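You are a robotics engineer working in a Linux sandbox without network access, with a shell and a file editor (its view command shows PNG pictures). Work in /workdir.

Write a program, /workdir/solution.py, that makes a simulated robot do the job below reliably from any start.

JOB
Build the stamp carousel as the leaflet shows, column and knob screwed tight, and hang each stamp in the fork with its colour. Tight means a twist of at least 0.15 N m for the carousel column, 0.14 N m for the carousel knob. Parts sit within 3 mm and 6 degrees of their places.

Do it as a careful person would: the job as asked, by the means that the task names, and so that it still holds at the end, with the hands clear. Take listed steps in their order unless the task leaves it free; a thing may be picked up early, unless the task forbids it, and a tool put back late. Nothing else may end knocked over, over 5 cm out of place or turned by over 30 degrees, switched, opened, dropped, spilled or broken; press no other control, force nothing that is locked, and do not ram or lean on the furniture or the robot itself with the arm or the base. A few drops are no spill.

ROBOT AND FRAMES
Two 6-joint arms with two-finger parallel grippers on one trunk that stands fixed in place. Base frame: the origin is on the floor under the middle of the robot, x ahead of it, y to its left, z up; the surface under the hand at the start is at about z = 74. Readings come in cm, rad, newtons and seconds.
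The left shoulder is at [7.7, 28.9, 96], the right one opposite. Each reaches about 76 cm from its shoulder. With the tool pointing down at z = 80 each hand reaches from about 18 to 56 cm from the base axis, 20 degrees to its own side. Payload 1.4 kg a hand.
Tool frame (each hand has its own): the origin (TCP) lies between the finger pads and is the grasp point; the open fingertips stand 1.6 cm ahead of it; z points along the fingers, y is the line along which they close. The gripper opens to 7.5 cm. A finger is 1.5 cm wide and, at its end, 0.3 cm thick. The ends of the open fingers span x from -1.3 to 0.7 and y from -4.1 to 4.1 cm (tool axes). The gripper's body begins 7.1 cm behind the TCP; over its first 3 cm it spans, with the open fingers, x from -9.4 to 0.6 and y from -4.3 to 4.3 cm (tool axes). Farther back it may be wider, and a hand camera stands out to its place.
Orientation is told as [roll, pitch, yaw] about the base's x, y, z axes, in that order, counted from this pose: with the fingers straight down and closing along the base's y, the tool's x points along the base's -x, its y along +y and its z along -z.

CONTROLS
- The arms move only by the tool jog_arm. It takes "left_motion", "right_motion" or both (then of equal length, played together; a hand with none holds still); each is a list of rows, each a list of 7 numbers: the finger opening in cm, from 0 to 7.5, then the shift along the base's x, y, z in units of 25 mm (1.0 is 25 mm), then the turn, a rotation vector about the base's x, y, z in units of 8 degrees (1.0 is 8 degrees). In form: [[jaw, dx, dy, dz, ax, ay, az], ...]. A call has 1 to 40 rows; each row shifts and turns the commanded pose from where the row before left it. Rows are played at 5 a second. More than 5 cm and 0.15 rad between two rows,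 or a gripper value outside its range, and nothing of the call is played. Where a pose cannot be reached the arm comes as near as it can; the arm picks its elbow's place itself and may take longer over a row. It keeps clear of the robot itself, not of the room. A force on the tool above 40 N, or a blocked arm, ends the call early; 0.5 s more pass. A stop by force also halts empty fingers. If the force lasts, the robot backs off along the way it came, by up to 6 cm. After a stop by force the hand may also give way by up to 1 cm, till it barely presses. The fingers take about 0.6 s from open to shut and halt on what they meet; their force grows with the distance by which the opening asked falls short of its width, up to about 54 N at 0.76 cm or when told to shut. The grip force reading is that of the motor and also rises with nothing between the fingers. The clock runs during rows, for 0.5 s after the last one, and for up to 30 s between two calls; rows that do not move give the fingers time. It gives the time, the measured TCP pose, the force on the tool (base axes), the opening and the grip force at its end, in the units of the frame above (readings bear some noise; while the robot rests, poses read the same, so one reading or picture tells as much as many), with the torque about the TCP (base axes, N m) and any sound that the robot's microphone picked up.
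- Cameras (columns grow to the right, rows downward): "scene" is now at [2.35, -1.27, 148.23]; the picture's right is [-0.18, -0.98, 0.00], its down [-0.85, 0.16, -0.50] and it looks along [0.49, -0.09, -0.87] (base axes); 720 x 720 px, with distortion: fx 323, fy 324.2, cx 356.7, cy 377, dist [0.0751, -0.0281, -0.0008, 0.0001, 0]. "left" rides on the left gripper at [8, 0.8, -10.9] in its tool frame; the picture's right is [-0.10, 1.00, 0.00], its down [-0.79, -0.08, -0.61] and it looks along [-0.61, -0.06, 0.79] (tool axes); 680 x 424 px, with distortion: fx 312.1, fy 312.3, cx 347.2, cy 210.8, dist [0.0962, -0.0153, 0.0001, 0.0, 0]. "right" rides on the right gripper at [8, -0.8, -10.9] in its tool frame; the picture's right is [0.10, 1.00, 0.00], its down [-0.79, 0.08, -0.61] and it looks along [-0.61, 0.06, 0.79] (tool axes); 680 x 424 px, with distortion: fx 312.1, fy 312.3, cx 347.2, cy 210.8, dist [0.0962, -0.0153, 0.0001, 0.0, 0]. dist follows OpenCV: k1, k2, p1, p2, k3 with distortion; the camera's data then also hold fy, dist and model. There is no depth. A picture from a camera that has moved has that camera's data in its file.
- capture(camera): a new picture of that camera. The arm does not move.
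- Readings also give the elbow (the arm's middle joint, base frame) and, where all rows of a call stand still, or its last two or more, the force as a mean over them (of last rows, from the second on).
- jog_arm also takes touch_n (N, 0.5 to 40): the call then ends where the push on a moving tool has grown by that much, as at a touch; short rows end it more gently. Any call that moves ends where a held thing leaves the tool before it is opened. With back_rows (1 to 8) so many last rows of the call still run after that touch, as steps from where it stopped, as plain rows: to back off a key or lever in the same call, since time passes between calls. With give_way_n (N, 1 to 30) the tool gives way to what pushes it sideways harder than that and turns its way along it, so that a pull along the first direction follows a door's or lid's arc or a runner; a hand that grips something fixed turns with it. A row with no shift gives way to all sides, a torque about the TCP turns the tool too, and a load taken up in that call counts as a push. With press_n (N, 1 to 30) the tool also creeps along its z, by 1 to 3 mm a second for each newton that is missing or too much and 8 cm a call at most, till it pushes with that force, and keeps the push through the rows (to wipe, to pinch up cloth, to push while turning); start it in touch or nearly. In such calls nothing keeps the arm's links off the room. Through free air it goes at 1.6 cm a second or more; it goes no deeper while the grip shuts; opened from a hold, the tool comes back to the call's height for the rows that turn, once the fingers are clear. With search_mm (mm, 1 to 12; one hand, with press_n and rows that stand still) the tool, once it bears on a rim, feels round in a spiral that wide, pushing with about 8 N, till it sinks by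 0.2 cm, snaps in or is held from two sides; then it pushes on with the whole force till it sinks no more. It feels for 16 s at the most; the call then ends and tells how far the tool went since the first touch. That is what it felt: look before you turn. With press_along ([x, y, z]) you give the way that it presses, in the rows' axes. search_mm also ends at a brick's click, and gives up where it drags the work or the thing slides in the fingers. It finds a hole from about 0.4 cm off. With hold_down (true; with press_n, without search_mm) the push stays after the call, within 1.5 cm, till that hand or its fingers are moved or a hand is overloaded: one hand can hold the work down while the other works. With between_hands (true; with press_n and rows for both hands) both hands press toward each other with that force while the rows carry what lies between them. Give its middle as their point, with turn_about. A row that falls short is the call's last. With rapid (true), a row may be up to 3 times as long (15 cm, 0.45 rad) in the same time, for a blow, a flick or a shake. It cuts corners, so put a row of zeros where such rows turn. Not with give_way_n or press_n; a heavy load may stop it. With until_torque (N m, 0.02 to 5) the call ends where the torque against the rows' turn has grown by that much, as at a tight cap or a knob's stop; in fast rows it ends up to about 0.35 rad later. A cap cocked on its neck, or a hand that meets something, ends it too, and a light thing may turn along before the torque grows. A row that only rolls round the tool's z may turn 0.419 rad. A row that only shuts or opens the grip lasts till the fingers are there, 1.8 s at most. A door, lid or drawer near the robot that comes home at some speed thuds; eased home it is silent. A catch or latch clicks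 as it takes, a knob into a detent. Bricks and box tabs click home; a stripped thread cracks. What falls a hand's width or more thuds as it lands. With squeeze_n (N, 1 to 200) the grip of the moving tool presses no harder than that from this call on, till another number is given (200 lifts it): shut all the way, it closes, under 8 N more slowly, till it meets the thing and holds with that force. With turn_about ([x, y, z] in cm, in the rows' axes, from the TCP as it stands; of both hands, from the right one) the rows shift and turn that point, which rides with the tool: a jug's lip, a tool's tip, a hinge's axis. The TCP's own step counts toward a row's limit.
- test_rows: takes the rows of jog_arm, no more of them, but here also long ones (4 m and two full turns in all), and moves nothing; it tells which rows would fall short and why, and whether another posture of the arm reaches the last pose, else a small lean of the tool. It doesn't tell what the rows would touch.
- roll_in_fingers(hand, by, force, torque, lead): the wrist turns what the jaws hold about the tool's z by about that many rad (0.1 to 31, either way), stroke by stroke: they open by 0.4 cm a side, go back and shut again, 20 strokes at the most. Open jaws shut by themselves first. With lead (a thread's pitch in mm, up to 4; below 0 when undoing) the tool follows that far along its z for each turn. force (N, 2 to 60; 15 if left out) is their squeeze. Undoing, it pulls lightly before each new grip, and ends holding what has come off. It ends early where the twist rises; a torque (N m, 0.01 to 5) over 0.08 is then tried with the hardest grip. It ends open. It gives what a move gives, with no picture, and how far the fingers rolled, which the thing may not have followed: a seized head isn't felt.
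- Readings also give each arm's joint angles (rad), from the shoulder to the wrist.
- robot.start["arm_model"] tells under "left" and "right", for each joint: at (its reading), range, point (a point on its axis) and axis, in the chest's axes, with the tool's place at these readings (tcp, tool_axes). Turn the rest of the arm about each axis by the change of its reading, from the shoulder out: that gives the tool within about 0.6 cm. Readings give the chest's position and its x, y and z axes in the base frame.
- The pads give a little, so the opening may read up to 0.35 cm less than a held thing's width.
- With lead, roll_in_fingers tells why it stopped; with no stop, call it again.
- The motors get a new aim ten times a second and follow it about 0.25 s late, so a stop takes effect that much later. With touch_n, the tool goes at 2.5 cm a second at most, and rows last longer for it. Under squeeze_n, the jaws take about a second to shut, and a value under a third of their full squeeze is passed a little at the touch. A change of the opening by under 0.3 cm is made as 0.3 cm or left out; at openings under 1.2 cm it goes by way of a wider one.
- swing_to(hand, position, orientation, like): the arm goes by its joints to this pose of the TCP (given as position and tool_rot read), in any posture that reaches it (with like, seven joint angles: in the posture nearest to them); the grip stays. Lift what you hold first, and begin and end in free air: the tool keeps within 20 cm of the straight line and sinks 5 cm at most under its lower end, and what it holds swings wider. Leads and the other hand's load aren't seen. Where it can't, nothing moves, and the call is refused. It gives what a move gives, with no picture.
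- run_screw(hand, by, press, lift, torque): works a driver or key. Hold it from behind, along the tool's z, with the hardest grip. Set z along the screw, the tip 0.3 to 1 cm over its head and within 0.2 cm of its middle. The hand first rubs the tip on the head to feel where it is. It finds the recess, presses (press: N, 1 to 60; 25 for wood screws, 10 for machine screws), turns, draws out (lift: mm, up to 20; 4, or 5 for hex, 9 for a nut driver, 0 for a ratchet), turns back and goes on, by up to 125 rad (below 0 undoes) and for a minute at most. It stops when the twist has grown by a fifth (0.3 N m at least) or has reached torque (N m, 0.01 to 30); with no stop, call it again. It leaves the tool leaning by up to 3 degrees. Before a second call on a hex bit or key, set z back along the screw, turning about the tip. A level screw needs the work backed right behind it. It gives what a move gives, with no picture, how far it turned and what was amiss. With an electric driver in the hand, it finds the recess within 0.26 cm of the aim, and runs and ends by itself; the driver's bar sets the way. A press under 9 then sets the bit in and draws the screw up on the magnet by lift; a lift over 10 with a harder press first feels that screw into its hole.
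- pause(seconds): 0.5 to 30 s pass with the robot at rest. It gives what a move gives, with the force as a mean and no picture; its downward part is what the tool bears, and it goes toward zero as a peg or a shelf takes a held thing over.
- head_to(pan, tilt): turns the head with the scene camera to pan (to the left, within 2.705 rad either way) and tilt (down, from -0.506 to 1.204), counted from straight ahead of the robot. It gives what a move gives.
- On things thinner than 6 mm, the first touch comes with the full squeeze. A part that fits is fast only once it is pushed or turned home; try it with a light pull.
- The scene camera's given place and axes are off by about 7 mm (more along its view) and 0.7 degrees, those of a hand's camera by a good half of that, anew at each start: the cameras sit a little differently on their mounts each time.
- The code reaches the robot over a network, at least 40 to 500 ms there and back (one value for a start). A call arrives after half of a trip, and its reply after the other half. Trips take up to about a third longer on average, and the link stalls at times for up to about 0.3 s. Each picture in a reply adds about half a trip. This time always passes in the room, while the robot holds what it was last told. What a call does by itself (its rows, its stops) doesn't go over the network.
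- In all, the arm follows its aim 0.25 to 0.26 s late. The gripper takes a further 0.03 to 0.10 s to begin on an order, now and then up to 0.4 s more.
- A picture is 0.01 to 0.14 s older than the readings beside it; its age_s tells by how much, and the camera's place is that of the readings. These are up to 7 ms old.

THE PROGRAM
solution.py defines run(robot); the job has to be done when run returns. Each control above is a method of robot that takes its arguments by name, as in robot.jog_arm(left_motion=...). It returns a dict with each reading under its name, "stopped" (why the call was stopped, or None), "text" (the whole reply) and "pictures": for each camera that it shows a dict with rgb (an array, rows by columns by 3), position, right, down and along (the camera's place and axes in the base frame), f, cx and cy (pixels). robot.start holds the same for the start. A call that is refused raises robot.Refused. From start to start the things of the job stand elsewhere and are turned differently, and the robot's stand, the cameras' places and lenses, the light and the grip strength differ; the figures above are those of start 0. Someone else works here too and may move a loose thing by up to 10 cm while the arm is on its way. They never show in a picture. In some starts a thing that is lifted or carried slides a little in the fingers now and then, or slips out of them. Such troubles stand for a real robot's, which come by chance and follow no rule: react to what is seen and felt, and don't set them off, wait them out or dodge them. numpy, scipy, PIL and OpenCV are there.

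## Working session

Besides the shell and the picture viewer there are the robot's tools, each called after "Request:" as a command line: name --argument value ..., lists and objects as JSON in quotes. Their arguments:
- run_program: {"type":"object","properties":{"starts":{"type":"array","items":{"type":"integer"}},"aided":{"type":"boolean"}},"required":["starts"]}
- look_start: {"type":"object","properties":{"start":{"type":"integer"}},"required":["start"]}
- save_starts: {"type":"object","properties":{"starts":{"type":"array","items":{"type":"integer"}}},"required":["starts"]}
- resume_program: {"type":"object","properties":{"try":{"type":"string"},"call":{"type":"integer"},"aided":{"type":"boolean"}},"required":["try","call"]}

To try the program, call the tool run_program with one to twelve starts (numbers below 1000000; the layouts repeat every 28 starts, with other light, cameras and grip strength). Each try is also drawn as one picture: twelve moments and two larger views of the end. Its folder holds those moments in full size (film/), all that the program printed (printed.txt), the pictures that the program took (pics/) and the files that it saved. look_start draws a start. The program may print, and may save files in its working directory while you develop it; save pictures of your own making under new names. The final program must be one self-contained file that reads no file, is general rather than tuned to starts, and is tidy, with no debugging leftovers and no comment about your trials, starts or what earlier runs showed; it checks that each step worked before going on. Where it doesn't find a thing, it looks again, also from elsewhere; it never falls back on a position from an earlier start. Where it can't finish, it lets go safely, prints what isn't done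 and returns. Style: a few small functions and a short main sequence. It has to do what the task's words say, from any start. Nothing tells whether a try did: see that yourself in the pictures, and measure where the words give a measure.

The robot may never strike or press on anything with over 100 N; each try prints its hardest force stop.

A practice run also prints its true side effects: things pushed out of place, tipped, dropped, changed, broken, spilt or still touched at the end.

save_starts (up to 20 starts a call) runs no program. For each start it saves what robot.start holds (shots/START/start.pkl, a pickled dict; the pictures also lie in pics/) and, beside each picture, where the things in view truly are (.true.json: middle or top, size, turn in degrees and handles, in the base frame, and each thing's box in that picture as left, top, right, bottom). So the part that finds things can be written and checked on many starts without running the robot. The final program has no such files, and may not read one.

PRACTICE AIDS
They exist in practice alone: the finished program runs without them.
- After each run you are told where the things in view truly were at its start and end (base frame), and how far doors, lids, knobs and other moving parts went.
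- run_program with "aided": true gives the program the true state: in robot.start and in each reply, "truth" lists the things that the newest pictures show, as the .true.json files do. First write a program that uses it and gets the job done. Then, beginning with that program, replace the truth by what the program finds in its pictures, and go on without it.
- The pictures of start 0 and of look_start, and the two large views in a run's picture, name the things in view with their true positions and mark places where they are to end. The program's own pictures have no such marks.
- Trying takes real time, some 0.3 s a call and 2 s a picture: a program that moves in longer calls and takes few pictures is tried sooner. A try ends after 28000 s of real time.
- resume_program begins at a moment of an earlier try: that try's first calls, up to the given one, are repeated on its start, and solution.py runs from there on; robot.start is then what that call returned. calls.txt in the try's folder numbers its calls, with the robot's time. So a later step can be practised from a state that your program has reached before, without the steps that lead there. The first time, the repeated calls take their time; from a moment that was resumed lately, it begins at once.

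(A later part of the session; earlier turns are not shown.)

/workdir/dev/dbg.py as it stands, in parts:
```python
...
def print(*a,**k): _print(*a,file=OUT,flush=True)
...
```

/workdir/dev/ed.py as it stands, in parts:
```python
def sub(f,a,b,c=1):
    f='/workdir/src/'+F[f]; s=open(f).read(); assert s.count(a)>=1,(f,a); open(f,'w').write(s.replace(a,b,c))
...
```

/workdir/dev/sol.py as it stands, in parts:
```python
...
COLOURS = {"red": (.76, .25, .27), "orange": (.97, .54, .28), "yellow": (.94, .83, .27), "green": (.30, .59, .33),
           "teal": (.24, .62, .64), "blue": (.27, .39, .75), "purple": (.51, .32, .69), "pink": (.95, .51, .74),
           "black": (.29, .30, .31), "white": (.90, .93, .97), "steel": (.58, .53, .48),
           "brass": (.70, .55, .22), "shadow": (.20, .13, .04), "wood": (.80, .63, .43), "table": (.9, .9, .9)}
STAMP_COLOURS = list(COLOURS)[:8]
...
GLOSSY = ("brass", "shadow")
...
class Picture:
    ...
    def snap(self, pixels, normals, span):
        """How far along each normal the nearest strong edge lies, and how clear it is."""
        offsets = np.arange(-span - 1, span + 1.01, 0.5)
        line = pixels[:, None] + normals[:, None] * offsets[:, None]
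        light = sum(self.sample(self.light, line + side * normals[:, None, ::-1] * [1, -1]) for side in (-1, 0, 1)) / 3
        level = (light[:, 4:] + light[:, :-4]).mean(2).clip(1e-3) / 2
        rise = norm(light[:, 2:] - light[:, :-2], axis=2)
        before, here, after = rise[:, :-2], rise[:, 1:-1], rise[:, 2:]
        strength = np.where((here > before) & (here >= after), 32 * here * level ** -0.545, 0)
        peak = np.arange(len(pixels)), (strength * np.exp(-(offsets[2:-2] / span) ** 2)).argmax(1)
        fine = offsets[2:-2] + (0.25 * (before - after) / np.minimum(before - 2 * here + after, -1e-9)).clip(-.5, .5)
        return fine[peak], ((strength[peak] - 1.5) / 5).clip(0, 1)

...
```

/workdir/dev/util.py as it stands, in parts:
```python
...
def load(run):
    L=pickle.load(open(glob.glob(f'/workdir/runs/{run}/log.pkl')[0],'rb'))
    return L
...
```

```bash
cd /workdir; cat src/e_job.py
```

```text
# ---------------------------------------------------------------- picking up and setting down

LEANS = np.radians(np.arange(-135, 136, 5))
SPINS = turn(Z, circle(36))
SUMS = np.add.outer(range(36), range(36)) % 36  # which spin any two spins make together
SQUARE = np.where(np.arange(36) % 9, np.inf, 0)  # a toll that leaves only the quarter turns
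SLIDE = np.array([.1, .005, .1, .003, .03, .01])  # how far a thing may slide in the fingers unnoticed
BACK = shift(z=-4.5)  # from a grasp to where the hand waits before it

# ways: the poses that the thing is to pass through, a row for each choice; tolls: what is still to be paid after
# each way with each spin of the thing; lean: how far the fingers may lean from its axis.
Goal = namedtuple("Goal", "ways tolls lean", defaults=(np.zeros(36), np.pi))
# costs: for the thing as it is and for each other spin of it.
Plan = namedtuple("Plan", "costs arm grasp goal")
REGRIP = 25  # the cost of setting a thing down and taking it anew


class HemmedIn(Setback):
    """No grasp is within reach and clear of the other things."""


def opening_for(thing):
    return thing.kind.width + 2.4


def grasps(thing, lean):
    """Tool poses in the thing's frame by lean and spin, with their costs; a stamp that lies may be taken by its block."""
    def reaching(floor, angles):
        height = floor + 0.6 * (abs(np.cos(angles)) + abs(np.sin(angles)))
        return SPINS @ (shift(z=height) @ turn(Y, -angles) @ DOWN @ shift(.1, 0, -1))[:, None]

    leans = LEANS[abs(LEANS) <= lean]
    poses = np.vstack([reaching(thing.kind.floor, leans), reaching(.1, leans[(abs(leans) > 1.6) & ("stamp" in thing.name)])])
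    costs = 8 * (1 + poses[..., Z, Z])
    costs[len(leans):] += SQUARE
    return poses, costs


def way_costs(around, goal, choices):
    """What each of the goal's ways costs with each grasp, the hand's retreat included."""
    poses = goal.ways[:, :, None, None] @ choices
    return 3 * around.rate(np.concatenate([poses, poses[:, -1:] @ BACK], axis=1)).mean(1)


def plan_for(arm, thing, start, goal):
    """The best grasp with which this arm can both take the thing at the start and bring it to the goal."""
    around = Surroundings(arm, opening_for(thing))
    choices, costs = grasps(thing, goal.lean)
    there = start @ choices
    taking = around.rate(np.array([there, there @ BACK, shift(z=3) @ there])).sum(0)
    taking += 20 * around.hidden(thing, apply(start, [thing.pivot]), there @ BACK)
    able = np.isfinite(taking).any(1)
    if able.any():
        costs[able] += (way_costs(around, goal, choices[able])[..., SUMS] + np.reshape(goal.tolls, (-1, 1, 1, 36))).min((0, 3))
    costs = taking[:, SUMS] + costs[:, None]
    return Plan(costs.min((0, 2)), arm, choices.reshape(-1, 4, 4)[costs[:, 0].argmin()], goal)


def plans(bench, thing, start, goals):
    return [plan_for(arm, thing, start, goal) for arm in bench.arms for goal in goals]


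def beneath(thing, pose):
    return shift(*pose[:2, 3], apply(pose, thing.shape.skin)[:, Z].min())


def as_it_leans(thing):
    """Rests that keep the thing's tilt, facing every way."""
    return SPINS[::3] @ inv(beneath(thing, thing.pose)) @ thing.pose


def stops(bench, thing, rests):
    """A goal made of the rests at some free places, nearer and farther from the arm on the thing's side."""
    arm = bench.left if thing.pose[Y, 3] > 0 else bench.right
    spots = [bench.free_spot(thing, arm.base.pose[:2, 3], distance) for distance in (31, 41, 49)]
    return Goal(np.array([[spot @ rest] for spot in spots for rest in rests]), SQUARE if len(rests) > 1 else np.zeros(36))


def plan_pick(bench, thing, goal):
    """A plan for the goal, or else for a stop on the table, upright or lying, from which the goal is nearer."""
    goals, options = [goal], plans(bench, thing, thing.pose, [goal])
    fallen = [rest for rest in thing.kind.rests if 1 < tilt(rest) < 2][::2]
    for rests in ([EYE], as_it_leans(thing) if tilt(thing.pose) < .6 else fallen):
        if len(rests) and not thing.parent and min(plan.costs[0] for plan in options) > 15 + REGRIP * len(goals):
            stop = stops(bench, thing, rests)
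            onward = [np.min([plan.costs for plan in plans(bench, thing, way[0], goals)], axis=0) for way in stop.ways]
            goals.append(stop._replace(tolls=stop.tolls + REGRIP + onward))
            options += plans(bench, thing, thing.pose, goals[-1:])
    best = min(options, key=lambda plan: plan.costs[0])
    if best.costs[0] == np.inf:
        raise HemmedIn("no hand can get at it")
    return best


def grab(bench, thing, goal):
    """Grips the thing; gives the plan that its grasp was chosen for."""
    for _ in range(5):
        plan, before = plan_pick(bench, thing, goal), thing.pose
        arm = plan.arm
        bench.park(bench.other(arm))
        arm.jaw = opening_for(thing)
        travel(arm, arm.solve(before @ plan.grasp @ BACK))
        hidden = Surroundings(arm).hidden(thing, apply(before, [thing.pivot]), arm.tool.pose)
        if thing not in bench.look(arm, [thing]) and not hidden:
            bench.ghosts.append((thing, before))
            thing.forget()
            raise Setback("it isn't where it was")
        if norm(untwist(inv(before) @ thing.pose) * [1, 1, 1, 5, 5, 5]) < 1.5:
            break
    else:
        raise Setback("it can't be made out from close by")
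    arm.straight(thing.pose @ plan.grasp @ shift(z=-2.2), thing.pose @ plan.grasp)
    bench.look(arm)
    arm.settle(thing.pose @ plan.grasp, .18)
    take(arm, thing)
    return plan


def fits_gap(arm, thing):
    return -.45 < arm.gap - thing.kind.width < (.6 if "stamp" in thing.name else .25)


def check_hold(bench, arm, thing):
    """Sees how the thing sits in the fingers, in which it may have slid; gives all that was seen."""
    if arm.gap < SHUT:
        raise Setback("it has slipped out of the fingers")
    thing.loosen(SLIDE)
    seen = bench.look(arm)
    if thing not in seen or not fits_gap(arm, thing):
        drop, swing = grid(np.arange(0, 1.6 if fits_gap(arm, thing) else 6, .5), np.arange(-.75, .8, .25)).T
        bench.refind(thing, arm, shift(z=-drop) @ arm.tool.pose @ turn(Y, swing) @ thing.local, 3 * SLIDE,
                     .62 if fits_gap(arm, thing) else .3)
    return seen


def take(arm, thing, squeeze=200):
    """Shuts the fingers, which draw the thing's axis into the plane between them."""
    arm.grip(0, squeeze)
    if not fits_gap(arm, thing):
        raise Setback("the fingers missed it")
    held = inv(arm.tool.pose) @ thing.pose
    held = shift(z=1) @ twist(np.r_[0, 0, 0, np.cross(held[:3, Z], unit(held[:3, Z] * [1, 0, 1]))]) @ shift(z=-1) @ held
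    thing.put(arm.tool, arm.tool.pose @ shift(y=-held[Y, 3]) @ held, (.1, .03, .08, .01, .02, .03))


def best_way(arm, thing, goal):
    """The goal's way and spin that suit the grasp as it is."""
    around = Surroundings(arm, opening_for(thing), spare=.4)
    cost = way_costs(around, goal, SPINS[None] @ inv(thing.local))[:, 0] + goal.tolls
    if cost.min() == np.inf:
        raise Setback("it sits badly in the fingers")
    way, spin = divmod(cost.argmin(), len(SPINS))
    return goal.ways[way] @ SPINS[spin]


def release(arm, opening):
    arm.bear(0)
    arm.grip(opening)
    arm.straight(arm.tool.pose @ BACK)


def let_go(arm, thing, support, pose, spread):
    thing.put(support, pose, spread)
    release(arm, opening_for(thing))


def set_down(bench, arm, thing, place):
    travel(arm, arm.solve(shift(z=2.5) @ place @ inv(thing.local)))
    check_hold(bench, arm, thing)
    arm.straight(*shift(z=[1, -.4]) @ place @ inv(thing.local), pace=.5)
    rest = beneath(thing, place) @ upright(place) if tilt(place) < .6 else place
    let_go(arm, thing, None, rest, (.4, .4, .02, .003, .003, .1))
    bench.look(arm, [thing])


def fetch(bench, thing, goal):
    """Gives the arm that has lifted the thing with a grasp that suits the goal."""
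    for _ in range(4):
        plan = grab(bench, thing, goal)
        plan.arm.load = thing.kind.weight
        plan.arm.straight(shift(z=3) @ plan.arm.tool.pose)
        check_hold(bench, plan.arm, thing)
        if plan.goal is goal:
            return plan.arm
        set_down(bench, plan.arm, thing, *best_way(plan.arm, thing, plan.goal))
    raise Setback("no grasp suits its place")


def move(bench, thing, goal):
    arm = fetch(bench, thing, goal)
    set_down(bench, arm, thing, *best_way(arm, thing, goal))


def set_foot(bench, foot):
    """Brings the foot to where both hands can work on it from above."""
    move(bench, foot, Goal(bench.free_spot(foot, (33, -6), 0)[None, None]))


def make_room(bench, thing):
    """Moves the nearest loose stamp that can be taken away from the thing."""
    def distance(other):
        return norm(apply(other.pose, [other.pivot]) - apply(thing.pose, [thing.pivot]))

    for stamp in sorted(bench.stamps, key=distance):
        if stamp.shape and not stamp.parent and stamp is not thing and distance(stamp) < 14:
            with suppress(HemmedIn):
                return move(bench, stamp, Goal(bench.free_spot(stamp, thing.pose[:2, 3], 25)[None, None]))
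    return None


# ---------------------------------------------------------------- putting together

NUDGE = (.1, .1, 0, 0, 0, 0)  # how far the foot may have slid on the table
PLAY = (.03, .03, .15, .01, .01, .1)  # how loosely a part sits on its base
# For each part: what it goes on, at which height on that it meets it, and at which it ends.
SEATS = {"column": ("foot", STUD, BOSS),
         "first collar": ("column", COLUMN, SHOULDER),
         "wheel": ("column", COLUMN, SHOULDER + COLLAR),
         "second collar": ("column", COLUMN, SHOULDER + COLLAR + HUB),
         "knob": ("column", COLUMN, SPINDLE)}
THREADS = {"column": .5, "knob": .7}  # how far over its seat a screwed part takes the thread
TIGHT = 0.28  # N m as read: the twist that is asked for, the wrist's friction and some to spare
RISE = 1.1  # how far over the wheel a stamp's head is kept on its way along the fork
SWING = (.02, .02, 0, .02, .02, .08)  # how far the wheel may have rocked and turned unnoticed


def over(part, base, height, x=0., y=0.):
    """The tool pose that holds the part on the base's axis at that height."""
    return base.pose @ shift(x, y, height) @ upright(inv(base.pose) @ part.pose) @ inv(part.local)


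def place_on(part, base):
    return (inv(base.pose) @ part.pose)[:3, 3]


def watch(bench, arm):
    """Brings the idle hand's camera to where it sees the carousel from the side."""
    poses = (shift(*bench.things["foot"].pose[:2, 3], TABLE + 17) @ turn(Z, -arm.sign * np.radians(np.arange(50, 115, 10)))
             @ shift(-19) @ turn(Y, -np.radians(42)) @ DOWN)
    arm.grip(WIDE)
    travel(arm, arm.solve(poses[Surroundings(arm).rate(poses).argmin()]))


def line_up(bench, arm, part, base, height):
    """Holds the part right over its base, as both hands' cameras see it."""
    for attempt in range(4):
        if base not in check_hold(bench, arm, part) | bench.look(bench.other(arm)):
            raise Setback(f"the {base.name} isn't where it was")
        if attempt and norm(place_on(part, base)[:2]) < .12:
            break
        arm.settle(over(part, base, height), .1)


def swivel(arm, axis, start, way, angle=4.4):
    """Turns the tool from the start about the axis, clockwise or back, by the angle or as far as the wrist goes."""
    path = arm.solve(axis @ turn(Z, -way * np.arange(0, angle, .05)) @ inv(axis) @ start)
    arm.drive(path[:max(1, np.cumprod(way * path[:, 5] < 1.9).sum())])


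def stroke(arm, part, base, press):
    arm.load = -press
    swivel(arm, base.pose, over(part, base, place_on(part, base)[Z]), 1, 1.4)


def holds_fast(arm, part):
    """Tries the part in the hand with a light pull."""
    start, arm.load = arm.tool.pose, part.kind.weight
    arm.straight(shift(z=1.2) @ start, pace=.5)
    arm.bear(arm.load)
    return arm.tool.pose[Z, 3] < start[Z, 3] + .7


def takes_thread(arm, part, base):
    stroke(arm, part, base, 3)
    if holds_fast(arm, part):
        return True
    swivel(arm, base.pose, arm.tool.pose, -1)
    return False


def goes_down(arm, part, base, height, radius):
    """Lowers the part along the axis; with a radius, it feels round for the way with a light push."""
    arm.straight(over(part, base, height - .4), pace=.3)
    if radius:
        ring = np.arange(0, 8 * np.pi, .4)
        x, y = radius * np.sin(ring / 8) * [np.cos(ring), np.sin(ring)]
        arm.drive(arm.solve(over(part, base, place_on(part, base)[Z] - .35, x, y)), .3)
        arm.straight(over(part, base, height - .4), pace=.3)
    return place_on(part, base)[Z] < height + .3


def sink(arm, part, base, height):
    if not any(goes_down(arm, part, base, height, radius) and (part.name not in THREADS or takes_thread(arm, part, base))
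               for radius in (0, .45, .7, .9)):
        raise Setback("it doesn't go on")


def bring(bench, part):
    """Gives the arm that holds the part, lined up over its base or still on it from an earlier attempt."""
    name, mouth, seat = SEATS[part.name]
    base, mounted, screwed = bench.things[name], part.parent, part.name in THREADS
    goal = Goal((base.pose @ shift(z=[mouth + 2, seat]))[None], lean=0 if screwed else np.pi)
    if mounted:
        arm = grab(bench, part, goal).arm
    else:
        arm = fetch(bench, part, goal)
        travel(arm, arm.solve(best_way(arm, part, goal)[0] @ inv(part.local)))
    watch(bench, bench.other(arm))
    if not mounted:
        if screwed:
            swivel(arm, base.pose, arm.tool.pose, -1)
        bench.things["foot"].loosen(NUDGE)
        line_up(bench, arm, part, base, mouth + .6)
    return arm, base, mouth, seat


def check_seat(bench, arm, part, base, seat):
    seen = bench.look(bench.other(arm)) | bench.look(arm)
    if part not in seen or norm(place_on(part, base) - seat * UP) > .25:
        raise Setback("it isn't in its place")


def slip_on(bench, part):
    arm, base, mouth, seat = bring(bench, part)
    for height in (mouth - .7, SPINDLE - .7, seat):
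        if height == seat or place_on(part, base)[Z] > height:
            sink(arm, part, base, height)
    let_go(arm, part, base, over(part, base, seat) @ part.local, PLAY)
    check_seat(bench, arm, part, base, seat)


def screw_on(bench, part):
    """Turns the part down stroke by stroke, with a squeeze that slips before the thread can take harm."""
    started = part.parent
    arm, base, mouth, seat = bring(bench, part)
    if not started:
        sink(arm, part, base, seat + THREADS[part.name])
    depth = inv(part.local)[Z, 3]
    squeeze = 19
    arm.grip(0, squeeze)
    for _ in range(45):
        stroke(arm, part, base, squeeze / 4)
        if arm.torque > TIGHT:
            break
        squeeze += 4 * (arm.torque > TIGHT / 2)
        if arm.q[5] > 1.6 or arm.torque > TIGHT / 2:
            start = over(part, base, place_on(part, base)[Z])
            arm.bear(0)
            arm.grip(opening_for(part))
            part.put(base, start @ part.local, PLAY)
            swivel(arm, base.pose, start, -1)
            bench.things["foot"].loosen(NUDGE)
            bench.look(arm)
            bench.look(bench.other(arm))
            hand = inv(part.pose) @ arm.tool.pose
            arm.settle(part.pose @ shift(*depth * UP - hand[:3, 3]) @ hand, .25)
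            take(arm, part, squeeze)
    else:
        raise Setback("it doesn't get tight")
    let_go(arm, part, base, over(part, base, seat) @ part.local, PLAY)
    bench.things["foot"].loosen(NUDGE)
    check_seat(bench, arm, part, base, seat)


def fork_for(bench, stamp, radius=FORK, rise=0.):
    angle = STAMP_COLOURS.index(stamp.name.split()[0]) * np.pi / 4
    return bench.things["wheel"].pose @ turn(Z, angle) @ shift(radius, 0, PLATE - CHIN + rise)


def hangs_well(bench, stamp):
    """Whether the stamp is in its place in the fork, with its label outward."""
    middle = shift(z=3.2)
    miss = untwist(inv(fork_for(bench, stamp) @ SPINS[9 * stamp.signs.argmax()] @ middle) @ stamp.pose @ middle)
    return bool(stamp.shape) and norm(miss[:3]) < .27 and abs(miss[3 + Z]) < np.radians(5.3)


def label_views(arm, stamp, poses):
    """A cost for each tool pose, which is the lower the more of the stamp's likely sides its camera sees."""
    around = Surroundings(arm, WIDE)
    return around.rate(poses) - 60 * sum(odds * plainness((inv(side) @ poses @ arm.camera.local)[:, :3, 3])
                                         * ~around.hidden(stamp, side[:3, 3], poses)
                                         for odds, side in zip(stamp.label_odds, stamp.pose @ SIDES))


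def find_label(bench, stamp):
    """Looks at the stamp from other sides till it is clear which one bears the label."""
    poses = (shift(*apply(stamp.pose, [UP])[0]) @ SPINS[::2] @ turn(Y, LEANS[12:-12:3, None]) @ DOWN
             @ shift(z=[[[-9]], [[-20]], [[-33]]])).reshape(-1, 4, 4)
    tried = np.zeros((2, len(poses)))
    for _ in range(3):
        if stamp.label_odds.max() > .95:
            break
        costs = tried + [label_views(arm, stamp, poses) for arm in bench.arms]
        side, view = divmod(costs.argmin(), len(poses))
        if costs.min() > 0:
            break
        tried[side, view], arm = np.inf, bench.arms[side]
        bench.park(bench.other(arm))
        arm.jaw = WIDE
        travel(arm, arm.solve(poses[view]))
        bench.look(arm)


def hang(bench, stamp):
    """Slides the stamp's neck into its fork, first out of it if it hangs amiss, and lowers its head on to the prongs."""
    def goal():
        return Goal(fork_for(bench, stamp, np.array([MOUTH + 2.3, FORK]), np.array([RISE, .8]))[None],
                    SQUARE + 100 * (stamp.label_odds.max() - stamp.label_odds).repeat(9))

    def held_at(radius, rise):
        return fork_for(bench, stamp, radius, rise) @ spin @ inv(stamp.local)

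    def look():
        wheel.loosen(SWING)
        if wheel not in check_hold(bench, arm, stamp) and wheel not in bench.look(None):
            raise Setback("the wheel isn't as it was")

    wheel = bench.things["wheel"]
    find_label(bench, stamp)
    if hangs_well(bench, stamp):
        return
    if stamp.parent:
        arm = grab(bench, stamp, goal()).arm
        spin = upright(inv(fork_for(bench, stamp)) @ stamp.pose)
        arm.straight(shift(z=RISE) @ arm.tool.pose, held_at(MOUTH + 2.3, RISE), pace=.4)
        look()
    else:
        arm = fetch(bench, stamp, goal())
    spin = inv(goal().ways[0, 0]) @ best_way(arm, stamp, goal())[0]
    travel(arm, arm.solve(held_at(MOUTH + 2.3, RISE)))
    look()
    arm.straight(held_at(MOUTH + .8, RISE))
    arm.settle(held_at(MOUTH + .8, RISE), .25)
    arm.straight(held_at(FORK - .05, RISE), pace=.5)
    look()
    arm.settle(held_at(FORK - .05, .6), .15)
    arm.straight(held_at(FORK - .05, -.1), pace=.3)
    let_go(arm, stamp, wheel, held_at(FORK, 0) @ stamp.local, (.2, .2, .05, .02, .02, .1))
    wheel.loosen(SWING)
    seen = bench.look(arm)
    bench.park(arm)
    if stamp not in seen | bench.look(None) or not hangs_well(bench, stamp):
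        raise Setback("it isn't in its place")


# ---------------------------------------------------------------- the job

def support_of(bench, arm, thing):
    """What would keep the held thing if it were let go here."""
    if thing.name in SEATS:
        name, mouth, _ = SEATS[thing.name]
        x, y, z = place_on(thing, bench.things[name])
        if np.hypot(x, y) < .8 and (z < mouth - .4 or thing.name in THREADS and z < mouth + .4 and holds_fast(arm, thing)):
            return bench.things[name]
    elif "stamp" in thing.name and norm((thing.pose - fork_for(bench, thing)) @ [0, 0, CHIN, 1] * [1, 1, .5, 0]) < 1.3:
        return bench.things["wheel"]
    return None


def put_away(bench, arm, thing):
    """Leaves the held thing on what it has been put on, or else sets it on the table, upright if that can be done."""
    check_hold(bench, arm, thing)
    support = support_of(bench, arm, thing)
    if support:
        pivot = shift(*thing.pivot)
        local = inv(support.pose) @ thing.pose @ pivot
        let_go(arm, thing, support, support.pose @ shift(*local[:3, 3]) @ upright(local) @ inv(pivot), (.2, .2, .8, .04, .04, .1))
        return
    arm.straight(shift(z=1.5) @ arm.tool.pose)
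    bench.park(bench.other(arm))
    try:
        place, = best_way(arm, thing, stops(bench, thing, [EYE]))
    except Setback:
        place, = best_way(arm, thing, stops(bench, thing, as_it_leans(thing)))
    set_down(bench, arm, thing, place)


def free_hands(bench):
    for arm in bench.arms:
        for thing in bench.things.values():
            if thing.parent is arm.tool and arm.gap > SHUT:
                put_away(bench, arm, thing)
            elif thing.parent is arm.tool:
                thing.forget()
        if arm.jaw == 0:
            release(arm, 5)


def take_stock(bench):
    free_hands(bench)
    for arm in bench.arms:
        bench.park(arm)
    wheel = bench.things["wheel"]
    if wheel not in bench.look(None, [thing for thing in bench.things.values() if not thing.shape]) and wheel.parent:
        bench.refind(wheel, None, wheel.pose @ wheel.kind.rests, (.1, .1, .1, .02, .02, .1))


def persist(bench, step, thing, attempts):
    """Tells whether the step has worked within so many attempts."""
    hemmed_in = False
    for _ in range(attempts):
        try:
            take_stock(bench)
            if not thing.shape:
                bench.hunt(thing)
            elif hemmed_in:
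                make_room(bench, thing)
            step(bench, thing)
            return True
        except (Setback, bench.robot.Refused) as setback:
            print(f"Setback with the {thing.name}: {setback}")
            hemmed_in = isinstance(setback, HemmedIn)
    return False


def unhung(bench):
    """Looks at the carousel from both sides; gives the stamps that don't hang in their forks."""
    for arm in bench.arms if any(stamp.parent for stamp in bench.stamps) else ():
        with suppress(Setback):
            take_stock(bench)
            watch(bench, arm)
            for stamp in bench.stamps:
                stamp.loosen((.1, .1, .02, .01, .01, .05))
            bench.look(arm)
    for stamp in bench.stamps:
        if stamp.parent and not stamp.held and stamp.credit < 0.2:
            stamp.forget()
    return [stamp for stamp in bench.stamps if not hangs_well(bench, stamp)]


def withdraw(bench):
    """Leaves both hands empty and clear of the work."""
    for _ in range(3):
        with suppress(Setback):
            return take_stock(bench)
    for arm in bench.arms:
        with suppress(Setback):
            release(arm, 5)


ASSEMBLY = {"foot": set_foot, "column": screw_on, "first collar": slip_on, "wheel": slip_on,
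            "second collar": slip_on, "knob": screw_on}


def run(robot):
    bench = Bench(robot)
    with suppress(Setback):
        bench.survey()
    undone = list(ASSEMBLY)
    while undone and persist(bench, ASSEMBLY[undone[0]], bench.things[undone[0]], 6):
        undone.pop(0)
    stamps = unhung(bench)
    for _ in range(0 if undone else 3):
        for stamp in stamps:
            persist(bench, hang, stamp, 2)
        stamps = stamps and unhung(bench)
    withdraw(bench)
    undone += [stamp.name for stamp in stamps]
    print("Not in place: " + ", ".join(undone) if undone else "The carousel is built and all stamps hang.")
```

```bash
cd /workdir/dev; cat ed.py build.sh; echo ------; cat t2.py; echo ------; cat det2.py; echo ------; cat util.py; echo -----; cat dbg.py; nproc; free -g | head -2
```

```text
def sub(f,a,b,c=1):
    f='/workdir/src/'+F[f]; s=open(f).read(); assert s.count(a)>=1,(f,a); open(f,'w').write(s.replace(a,b,c))
def between(f,a,b,new):
    f='/workdir/src/'+F[f]; s=open(f).read(); i=s.index(a); j=s.index(b,i+1) if b else len(s); open(f,'w').write(s[:i]+new+s[j:])
F=dict(a='a_geo.py',b='b_see.py',c='c_arm.py',d='d_bench.py',e='e_job.py')
#!/bin/sh
cd /workdir; cat src/a_geo.py src/b_see.py src/c_arm.py src/d_bench.py src/e_job.py > dev/sol.py
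if [ "$1" = final ]; then cp dev/sol.py solution.py; else cat dev/sol.py $1 dev/dbg.py > solution.py; fi
python3 -c "import ast;ast.parse(open('/workdir/solution.py').read())"; wc -l dev/sol.py
------
from util import *
ims=[]
for run,i,n in (('024_start3',519,'yellow stamp'),('024_start21',493,'orange stamp'),('024_start20',637,'yellow stamp')):
    L=load(run); b=Bench(Tape(L)); pic=stage(b,L[i]); t=b.things[n]
    E,sh=pic.outline(t,t.shape,t.pose); px,nr=pic.pixels(E,t.pose); blur=np.hypot(.8,.05*312/norm(t.pose[:3,3]-pic.camera.pose[:3,3])); miss,clear=pic.snap(px,nr,round(2*blur))
    print(run,blur,np.mean(clear>.2),np.mean((clear>.2)&(abs(miss)<blur)),pic.off_colour(t,t.pose),pic.white)
    c=px.mean(0); k=4; im=cv2.warpAffine((pic.rgb[:,:,::-1]*255).astype(np.uint8),np.float32([[k,0,200-k*c[0]],[0,k,270-k*c[1]]]),(400,540),flags=cv2.INTER_CUBIC)
    for p,m,cl,q in zip(px,miss,clear,nr): cv2.circle(im,tuple(((p+m*q*(cl>.2)-c)*k+[200,270]).astype(int)),1,(0,0,0) if cl<=.2 else (0,255,0) if abs(m)<blur else (255,0,0),-1)
    ims.append(im)
cv2.imwrite('../view/a.png',np.hstack(ims))
------
from util import *
ims=[]
for s in (sys.argv[1:] or [1,2,3,4,5,10,16,20]):
    L=load(f'009_start{s}'); tp=Tape(L); b=Bench(tp); I=[i for i,e in enumerate(L) if e['name']=='capture']
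    T=list({t['name']+str(t['centre'][0]):t for i in I for t in L[i]['reply']['truth']}.values())
    for j in (0,2,7):
        arm=tp.seek(b,I[j]); t0=time.time(); seen=b.look(arm,[t for t in b.things.values() if j==0 or t.kind.width or not t.shape])
        if j in(0,7): print(s,j,'%.1fs'%(time.time()-t0),len(seen),errors(b,T),'\n   ',' '.join('%s %.2f/%.2f'%(t.name[:3],*t.__dict__.pop('dbg')) for t in b.things.values() if hasattr(t,'dbg')))
        if j in(0,2,7): im=overlay(b.capture(arm),list(b.things.values())+([arm.tool] if arm else [])); ims.append(im if arm else im[120:544,20:700])
cv2.imwrite('/workdir/view/a.png',np.vstack([np.hstack(ims[i:i+3]) for i in range(0,min(len(ims),9),3)]))
------
import sys,pickle,json,glob,time; sys.path.insert(0,'/workdir/dev')
from sol import *
import sol
np.set_printoptions(precision=2,suppress=True,linewidth=190)
K=catalogue(); sol.catalogue=lambda: K
def key(n):
    if 'leaflet' in n: return 'leaflet'
    if 'collar' in n: return 'collar'
    if 'handled' in n: return n.split()[0]+' stamp'
    for k in('board','foot','wheel','column','knob'):
        if k in n: return k
def truth(s,cams=('scene','left','right')):
    T={}
    for c in cams:
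        d=json.load(open(f'/workdir/shots/{s}/pics/000_{c}.true.json'))
        for t in (d if isinstance(d,list) else d['things']): T[t['name']+str(t['centre'][0])]=t
    return list(T.values())
MID={'board':.3,'foot':1.7,'wheel':1.1,'column':6.8,'knob':1.0,'collar':.6,'stamp':3.2}
def centre(name,pose): return apply(pose,[[8,0,13.3] if name=='leaflet' else [0,0,MID[name.split()[-1]]]])[0]
def overlay(pic,nodes,k=1):
    im=cv2.resize((pic.rgb[:,:,::-1]**.8*255).astype(np.uint8),None,fx=k,fy=k,interpolation=cv2.INTER_CUBIC)
    for n in nodes:
        if not n.shape: continue
        P=pic.outline(n,n.shape,n.pose)[0][:,0] if isinstance(n,Thing) or n is pic.camera.parent else n.shape.skin
        for u in pic.project(n.pose,P):
            if pic.inside(u): cv2.circle(im,(int((u[0]+.5)*k),int((u[1]+.5)*k)),0 if k<2 else 1,(0,255,0) if isinstance(n,Thing) else (0,0,255),-1)
    return im
class Still:
    def __init__(s,n): s.start=pickle.load(open(f'/workdir/shots/{n}/start.pkl','rb'))
    def capture(s,camera): return s.start
def load(run):
    L=pickle.load(open(glob.glob(f'/workdir/runs/{run}/log.pkl')[0],'rb'))
    return L
def dec(r): return dict(r,pictures={c:dict(p,rgb=cv2.imdecode(p['rgb'],1)) for c,p in r['pictures'].items()})
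class Tape:
    def __init__(s,L): s.L=L; s.start=dec(L[0]['reply']); s.i=0
    def seek(s,b,i):
        s.i=i; r=[e['reply'] for e in s.L[:i] if 'left_position' in e['reply']][-1]
        for a in b.arms: a.read(r)
        return {'left':b.left,'right':b.right,'scene':None}[s.L[i]['args']['camera']]
    def capture(s,camera): return dec(s.L[s.i]['reply'])
def errors(b,T,tol=1.0):
    out=[];E={}
    for n,th in b.things.items():
        c=[t for t in T if key(t['name'])==(n if 'collar' not in n else 'collar')]
        if not th.shape: out.append(n.split()[0]+':MISS'); continue
        if not c: continue
        t=min(c,key=lambda t:norm(centre(n,th.pose)-t['centre']))
        dy=(np.degrees(np.arctan2(th.pose[1,0],th.pose[0,0]))-t['yaw']+45)%90-45 if 'stamp' in n and t['tilt']<40 else (np.degrees(np.arctan2(th.pose[1,0],th.pose[0,0]))-t['yaw']+180)%360-180 if n=='wheel' else 0
        E[n]=(centre(n,th.pose)-t['centre']+[0,0,.9*(n=='board')],np.degrees(tilt(th.pose))-t['tilt'],dy)
    m=np.median([e[0] for e in E.values()],0)*[1,1,0]
    for n,(e,dt,dy) in E.items():
        if norm(e-m)>tol*(1+2*(n=='leaflet')) or abs(dt)>10 or abs(dy)>10: out.append(f'{n.split()[0]}:{norm(e-m):.1f}/{dt:.0f}/{dy:.0f}')
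    return ' '.join(out)
def revive(L,i):
    S=pickle.loads(L[i]['snap']); b=Bench(Tape(L)); N=b.belief.nodes; b.belief.cov=S['cov']
    for n,(p,g,e,sh,c) in zip(N,S['nodes']):
        n.parent=None if p is None else N[p]; n.given=g; n.error=e
        if isinstance(n,Thing): n.shape=n.kind.shape if sh else None; n.credit=c
    for a,d in zip(b.arms,S['arms']): a.__dict__.update(d)
    return b
def stage(b,e):
    """Sets the bench as it was believed after this look; gives the picture."""
    E=e['est']
    for n,t in b.things.items():
        t.shape=t.kind.shape if n in E['things'] else None; t.parent=None; t.error=EYE
        if t.shape: t.given=E['things'][n][0]
    for a in b.arms:
        P,tool,gap=E['arms'][a.side]
        for l,p in zip(a.links,P): l.parent=None; l.given=p
        a.tool.parent=None; a.tool.given=tool; a.tool.shape=hand_shape(round(gap,1))
    c=e['args']['camera']; cam={'left':b.left.camera,'right':b.right.camera,'scene':b.head}[c]; cam.given=inv(cam.parent.pose)@E['cam'] if cam.parent else E['cam']
    return Picture(dec(e['reply'])['pictures'][c],cam)
-----


# ================================================================ DEBUG
import pickle, time, traceback
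np.set_printoptions(precision=2, suppress=True, linewidth=170)
LOG=[]; DBG={}; SNAP=('set_foot','screw_on','slip_on','hang')
class Spy:
    def __init__(s,robot):
        s._r=robot; s.start=robot.start; s.Refused=robot.Refused; s.t=0; s.n=0; s.rec('start',{},robot.start)
    def rec(s,name,k,r):
        e=dict(r); e['pictures']={c:dict(p,rgb=cv2.imencode('.png',p['rgb'])[1]) for c,p in (r.get('pictures') or {}).items()}
        LOG.append(dict(name=name,args=k,reply=e)); s.t=r.get('time_s',s.t); DBG['t']=s.t; DBG['n']=len(LOG)-1
        if r.get('stopped'): say('STOPPED',r['stopped'])
        x=r['text'].split('head pan, tilt')[-1].split('\n',1)[1:] if 'head pan' in r['text'] and name!='start' else ''
        if x and not r.get('stopped'): say('TEXT',x[0][:200])
    def __getattr__(s,name):
        def f(**k): r=getattr(s._r,name)(**k); s.rec(name,k,r); return r
        return f
OUT=open('say.txt','w'); _print=print
def print(*a,**k): _print(*a,file=OUT,flush=True)
def say(*a): print('[%d %.0fs]'%(DBG.get('n',0),DBG.get('t',0)),*a,flush=True)
def short(n): return {'first collar':'c1','second collar':'c2'}.get(n,n.split()[0])
def wrap(cls,name,after):
    old=getattr(cls,name)
    def f(self,*a,**k): r=old(self,*a,**k); after(self,r,*a,**k); return r
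    setattr(cls,name,f)
def _track(b,fit,node,pic):
    if fit.shown: DBG.setdefault('fits',[]).append((short(node.name or 'hand'),round(float(fit.quality),2),round(float(fit.shown),1)))
def _look(b,seen,arm,wanted=(),*a,**k):
    cam=arm.camera if arm else b.head; e=[e for e in LOG if e['name']=='capture'][-1]
    e['est']=dict(cam=cam.pose,fits=DBG.pop('fits',[]),wanted=[t.name for t in wanted],things={n:(t.pose,bool(t.parent)) for n,t in b.things.items() if t.shape},arms={a.side:([l.pose for l in a.links],a.tool.pose,a.gap) for a in b.arms})
def _search(b,r,thing,pic,*a,**k): DBG.setdefault('fits',[]).append(('SEARCH',short(thing.name),r))
def _drive(a,r,path,*x,**k): LOG[-1]['drive']=(a.side,np.array(path)[-1],a.q,0,np.array(path)[-2:])
def _steer(a,r,path,*x,**k): LOG[-1]['steer']=(a.side,path,a.q,0)
wrap(Bench,'track',_track); wrap(Bench,'look',_look); wrap(Bench,'search',_search); wrap(Arm,'drive',_drive); wrap(Arm,'steer',_steer)
def snap():
    b=DBG.get('bench')
    if b is None: return
    N=b.belief.nodes
    LOG[-1]['snap']=pickle.dumps(dict(cov=b.belief.cov,nodes=[(N.index(n.parent) if n.parent else None,n.given,n.error,bool(n.shape),getattr(n,'credit',0)) for n in N],arms=[{k:getattr(a,k) for k in('aim','adrift','q','jaw','load','gap')} for a in b.arms]))
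def restore(robot):
    import base64,zlib
    S,pics=pickle.loads(zlib.decompress(base64.b64decode(STATE))); S=pickle.loads(S)
    robot.start=dict(robot.pause(seconds=.5),pictures=pics); b=Bench(robot); N=b.belief.nodes; b.belief.cov=S['cov']
    for n,(p,g,e,sh,c) in zip(N,S['nodes']):
        n.parent=None if p is None else N[p]; n.given=g; n.error=e
        if isinstance(n,Thing): n.shape=n.kind.shape if sh else None; n.credit=c
    for a,d in zip(b.arms,S['arms']): a.__dict__.update(d)
    return b
wrap(Bench,'__init__',lambda b,r,*a: DBG.update(bench=b))
def trace(name):
    old=globals()[name]
    def f(*a,**k):
        d=[short(x.name) if isinstance(x,Thing) else x.side for x in a if isinstance(x,(Thing,Arm))]; say('>',name,*d); name in SNAP and snap()
        try: return old(*a,**k)
        except Setback as e: say('!',name,*d,e); name in SNAP and _print(DBG['n'],*d,str(e)[:60]); raise
    globals()[name]=f
for _n in 'set_foot screw_on slip_on hang set_down put_away'.split():
    if _n in globals(): trace(_n)
ASSEMBLY={k:globals()[v.__name__] for k,v in ASSEMBLY.items()}
def _refind(b,r,thing,arm,*a): _look(b,None,arm); say('> refind',short(thing.name),[e for e in LOG if e['name']=='capture'][-1]['est']['fits'])
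wrap(Bench,'refind',_refind)
_hunt=Bench.hunt
def _h(b,t): say('> hunt',t.name); return _hunt(b,t)
Bench.hunt=_h
_run=run
def run(robot):
    t=time.time(); c=time.process_time()
    try: _run(Spy(robot))
    except Exception: print(traceback.format_exc()); _print(DBG['n'],traceback.format_exc()[-200:])
    snap(); pickle.dump(LOG,open('log.pkl','wb')); say('real',int(time.time()-t),'cpu',int(time.process_time()-c),'pics',sum(e['name']=='capture' for e in LOG))
def tr(*names):
    e=[e for e in LOG if e['name']=='capture'][-1]; return ' '.join('%s %s y%d t%d'%(n,t['centre'],t['yaw'],t['tilt']) for n in names for t in e['reply'].get('truth',[]) if n in t['name'])
2
               total        used        free      shared  buff/cache   available
Mem:               3           0           3           0           0           3
```

```bash
cd /workdir/dev; cp -r ../src ../src_024; cat col.py; echo -----; cat tq2.py; echo ----; cat fin.py; echo ----; cat hg.py; echo; cat sy.py
```

```text
# collects the colours seen on things that are truly where they are believed to be
from util import *
R=[]
for run in sys.argv[1:]:
    L=load(run); b=Bench(Tape(L))
    for i,e in enumerate(L):
        if 'est' not in e or i%2: continue
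        pic=stage(b,e); T=e['reply'].get('truth',[])
        for n,t in b.things.items():
            if not t.shape or not t.kind.width or e['est']['things'][n][1] and 'stamp' not in n: continue
            c=[u for u in T if key(u['name'])==key(n.replace('stamp','handled')) and norm(centre(n,t.pose)-u['centre'])<1.8 and abs(np.degrees(tilt(t.pose))-u['tilt'])<10]
            f=[f for f in e['est']['fits'] if f[0]=={'first collar':'c1','second collar':'c2'}.get(n,n.split()[0])]
            if not c or not f: continue
            eye=(inv(t.pose)@pic.camera.pose)[:3,3]; point,radius,colour=t.kind.paint[0]
            spots=point+radius*SPOTS; before=spots+1.8*unit(eye-spots); spots=spots[pic.in_view(t,t.pose,before)&~t.shape.hides(eye,before,0)]
            if len(spots)==9: R.append((colour,norm(eye),pic.sample(pic.rgb,pic.project(t.pose,spots)[None])[0].clip(0)/pic.white,run,i))
pickle.dump(R,open('col.pkl','wb'))
-----
# tq2.py run... : twist readings at the ends of the screwing strokes (squeeze:reading in cNm)
from util import *
import re
for run in sys.argv[1:]:
    L=load(run); S=[(int(a),b,c) for a,b,c in re.findall(r'\[(\d+) \d+s\] > (screw_on|slip_on|hang) (\w+)',open(f'../runs/{run}/say.txt').read())]+[(len(L),'','')]; o=[]
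    for (a,b,c),(z,_,_) in zip(S,S[1:]):
        if b!='screw_on': continue
        sq=200; R=[]
        for e in L[a:z]:
            if e['name']!='jog_arm': continue
            sd='left' if 'left_motion' in e['args'] else 'right'; rows=np.array(e['args'][sd+'_motion']); sq=e['args'].get('squeeze_n',sq)
            if rows[0,0]==0 and sq<200 and rows[:,6].sum()<-1.5: R.append((sq,round(100*e['reply'][sd+'_wrist_torque'][2])))
        if R:
            k=next((i for i,r in enumerate(R) if r[1]>14),len(R)); o.append('%s max%d '%(c[0],max([r[1] for r in R[:k]]+[0]))+' '.join('%d:%d'%r for r in R[k:]))
    print(run[2:].replace('_start','.'),' | '.join(o))
----
# fin.py run... : the last known truth of each stamp against its place (radius, label angle) and the program's last word
from util import *
for run in sys.argv[1:]:
    L=load(run); T={}
    for e in L: T.update({key(t['name']):t for t in e['reply'].get('truth',[]) if e['name']=='capture'})
    w=T['wheel']; o=[]
    for k,c in enumerate(STAMP_COLOURS):
        t=T[c+' stamp']; p=turn(Z,-np.radians(w['yaw']+45*k))@[*np.subtract(t['centre'],w['centre']),1]; s=(t['yaw']-90-w['yaw']-45*k+180)%360-180
        o.append('%.1f/%d%s'%(p[0],s,'!'*int(norm(p[:3]-[6.6,0,-2.2])>.3 or abs(s)>6)))
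    print(run[4:],*o,[l.strip()[:60] for l in open(f'../runs/{run}/say.txt') if l.startswith('Not in')])
----
# hg.py run colour from to : the stamp against its fork, true and believed, call by call
from util import *
L=load(sys.argv[1]); c=sys.argv[2]; k=STAMP_COLOURS.index(c); w=None; last=''
for i in range(int(sys.argv[3]),int(sys.argv[4])):
    e=L[i]; r=e['reply']; T={key(t['name']):t for t in r.get('truth',[])}; w=T.get('wheel',w); t=T.get(c+' stamp'); s=''
    if t and w and e['name']=='capture':
        p=(turn(Z,-np.radians(w['yaw']+45*k))@[*np.subtract(t['centre'],w['centre']),1]); s='true %.2f %.2f %.2f s%d t%d w%d/t%d'%(*p[:3],(t['yaw']-w['yaw']-45*k+45)%90-45,t['tilt'],w['yaw'],w['tilt'])
    if 'est' in e and c+' stamp' in e['est']['things']:
        W=e['est']['things']['wheel'][0]@turn(Z,k*np.pi/4); P=inv(W)@e['est']['things'][c+' stamp'][0]
        s+=' | est %.2f %.2f %.2f t%.0f neck %.2f'%(*(P@[0,0,3.2,1])[:3]-[0,0,1.1],np.degrees(tilt(P)),(P@[0,0,CHIN,1])[0])+' '+' '.join('%s:%.2f/%.1f'%(f[0][:3],*f[1:]) for f in e['est']['fits'] if f[0] in(c,'wheel'))
        cam=e['args']['camera']
        if cam!='scene':
            H=inv(W)@e['est']['arms'][cam][1]; s+=' z%s y%s'%(H[:3,2].round(1),H[:3,1].round(1))
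        print(i,cam[0],s)
    elif 'left_position' in r and len(sys.argv)>5:
        sd='left' if 'left_motion' in e['args'] else 'right'
        print(i,'  ',sd[0],len(e['args'].get(sd+'_motion',[])),'%.2f,%.2f,%.2f'%tuple(r[sd+'_position']),'g%.1f'%r[sd+'_finger_gap'],np.degrees(r[sd+'_joint angles']).round().astype(int))

# sy.py run... : compact trace
import sys,re
for r in sys.argv[1:]:
    o=[]
    for l in open(f'/workdir/runs/{r}/say.txt'):
        m=re.match(r'\[(\d+) \d+s\] (\S+) (.*)',l)
        if m and m[2] in '>!': 
            t=m[3].replace('set_foot ','').replace('screw_on ','').replace('slip_on ','').replace('hang ','').replace(' stamp','').replace("it doesn't sit in the fingers as it should",'NOSIT').replace("it isn't where it was",'GONE')
            t=re.sub(r'stopped in row \d+ \(\w+ hand\): the ','',t)[:34]
            o.append(m[1]+m[2]+t)
        elif m and m[2]=='TEXT' and 'stops so' not in m[3][:9]: o.append(m[1]+' '+m[3][:50])
        elif l.startswith('NOT') or l.startswith('Not'): o.append(l.strip())
    print(r,'; '.join(o))
```

```bash
cd /workdir/dev; ls -d ../src_024; ./build.sh >/dev/null; python3 t2.py; python3 - <<'E'
from ed import *
sub('b',"""        level = (light[:, 4:] + light[:, :-4]).mean(2).clip(1e-3) / 2
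        rise = norm(light[:, 2:] - light[:, :-2], axis=2)
""","""        level = (light[:, 4:] + light[:, :-4]).mean(2).clip(1e-3) / 2
        tint = light.mean(1, keepdims=True).clip(.005)
        rise = norm((light[:, 2:] - light[:, :-2]) * (tint.mean(2, keepdims=True) / tint) ** 0.545, axis=2)
""")
E
./build.sh >/dev/null; python3 t2.py
```

```text
../src_024
024_start3 1.078430101314472 0.4351145038167939 0.3435114503816794 0.09291712 [0.58 0.52 0.45]
024_start21 1.0391224808396897 0.7722772277227723 0.6831683168316832 0.30917737 [0.44 0.44 0.39]
024_start20 1.0495377316769587 0.7154471544715447 0.5447154471544715 0.16894066 [0.58 0.58 0.56]
024_start3 1.078430101314472 0.648854961832061 0.48854961832061067 0.09291712 [0.58 0.52 0.45]
024_start21 1.0391224808396897 0.7821782178217822 0.693069306930693 0.30917737 [0.44 0.44 0.39]
024_start20 1.0495377316769587 0.8536585365853658 0.6260162601626016 0.16894066 [0.58 0.58 0.56]
```

View /workdir/view/a.png

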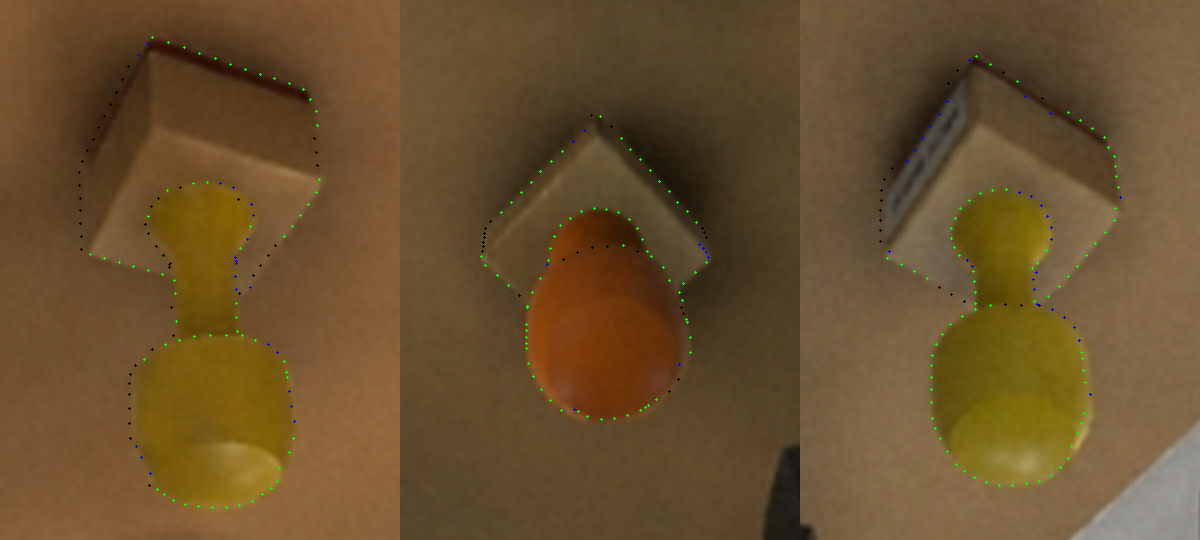

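```bash
cd /workdir/dev; cat > t5.py <<'E'
from util import *
R=pickle.load(open('col.pkl','rb'))
def cd(seen,name,sheens):
    d=[]
    for s in sheens:
        ratio=np.log((seen+.08)/(np.float32(COLOURS[name])-s+.08)); d.append(norm(ratio-.7*ratio.mean(-1,keepdims=True),axis=-1))
    return np.min(d,0)
def off(seen,colour,sh):
    sh=sh if colour in STAMP_COLOURS+['brass'] else (0,)
    if colour=='brass': sh=sh[:2]
    own=cd(seen,colour,sh); riv=STAMP_COLOURS if colour in STAMP_COLOURS else [colour]
    near=np.min([cd(seen,r,sh) for r in riv],0)
    return np.percentile((own-(.55 if colour in GLOSSY else .25)).clip(0)+2*(own-near),35)
print(len(R))
for sh in ((0,),(0,.1,.2),(0,.12,.24),(0,.08,.16,.22)):
    print(sh)
    for c in STAMP_COLOURS+['brass','black']:
        S=[r for r in R if r[0]==c]
        o=np.array([off(r[2],c,sh) for r in S])
        # confusion: the least penalty for taking another stamp for this one
        x={d:np.percentile([off(r[2],c,sh) for r in R if r[0]==d],2) for d in STAMP_COLOURS if d!=c}
        d=min(x,key=x.get)
        print('  %-7s n%3d p90 %.2f p98 %.2f max %.2f | rival %s %.2f'%(c,len(S),*np.percentile(o,[90,98,100]),d,x[d]))
E
python3 t5.py
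```

```text
5282
(0,)
  red     n652 p90 0.00 p98 0.08 max 0.18 | rival pink 0.19
  orange  n614 p90 0.10 p98 0.19 max 0.31 | rival yellow 0.35
  yellow  n541 p90 0.16 p98 0.24 max 0.38 | rival orange 0.32
  green   n522 p90 0.00 p98 0.07 max 0.77 | rival teal 0.61
  teal    n466 p90 0.00 p98 0.09 max 0.63 | rival blue 0.72
  blue    n710 p90 0.00 p98 0.15 max 0.83 | rival teal 0.53
  purple  n629 p90 0.00 p98 0.07 max 0.17 | rival pink 0.33
  pink    n710 p90 0.00 p98 0.13 max 0.83 | rival purple 0.53
  brass   n323 p90 0.00 p98 0.00 max 0.14 | rival orange 0.00
  black   n113 p90 0.00 p98 0.08 max 0.10 | rival purple 0.13
(0, 0.1, 0.2)
  red     n652 p90 0.00 p98 0.01 max 0.12 | rival pink 0.42
  orange  n614 p90 0.00 p98 0.01 max 0.11 | rival yellow 0.25
  yellow  n541 p90 0.00 p98 0.07 max 0.35 | rival orange 0.50
  green   n522 p90 0.00 p98 0.01 max 0.77 | rival teal 0.59
  teal    n466 p90 0.00 p98 0.02 max 0.63 | rival blue 0.75
  blue    n710 p90 0.00 p98 0.12 max 0.83 | rival teal 0.53
  purple  n629 p90 0.00 p98 0.00 max 0.16 | rival pink 0.54
  pink    n710 p90 0.00 p98 0.01 max 0.77 | rival purple 0.51
  brass   n323 p90 0.00 p98 0.00 max 0.01 | rival orange 0.00
  black   n113 p90 0.00 p98 0.08 max 0.10 | rival purple 0.13
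(0, 0.12, 0.24)
  red     n652 p90 0.00 p98 0.01 max 0.13 | rival pink 0.43
  orange  n614 p90 0.00 p98 0.00 max 0.11 | rival yellow 0.24
  yellow  n541 p90 0.00 p98 0.07 max 0.39 | rival orange 0.47
  green   n522 p90 0.00 p98 0.01 max 0.77 | rival teal 0.60
  teal    n466 p90 0.00 p98 0.03 max 0.63 | rival blue 0.75
  blue    n710 p90 0.00 p98 0.13 max 0.83 | rival teal 0.53
  purple  n629 p90 0.00 p98 0.01 max 0.17 | rival pink 0.54
  pink    n710 p90 0.00 p98 0.01 max 0.77 | rival purple 0.50
  brass   n323 p90 0.00 p98 0.00 max 0.00 | rival orange 0.00
  black   n113 p90 0.00 p98 0.08 max 0.10 | rival purple 0.13
(0, 0.08, 0.16, 0.22)
  red     n652 p90 0.00 p98 0.00 max 0.12 | rival pink 0.43
  orange  n614 p90 0.00 p98 0.00 max 0.10 | rival yellow 0.22
  yellow  n541 p90 0.00 p98 0.07 max 0.34 | rival orange 0.53
  green   n522 p90 0.00 p98 0.02 max 0.77 | rival teal 0.59
  teal    n466 p90 0.00 p98 0.01 max 0.63 | rival blue 0.76
  blue    n710 p90 0.00 p98 0.11 max 0.83 | rival teal 0.53
  purple  n629 p90 0.00 p98 0.00 max 0.16 | rival pink 0.54
  pink    n710 p90 0.00 p98 0.01 max 0.76 | rival purple 0.51
  brass   n323 p90 0.00 p98 0.00 max 0.05 | rival orange 0.00
  black   n113 p90 0.00 p98 0.08 max 0.10 | rival purple 0.13
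```

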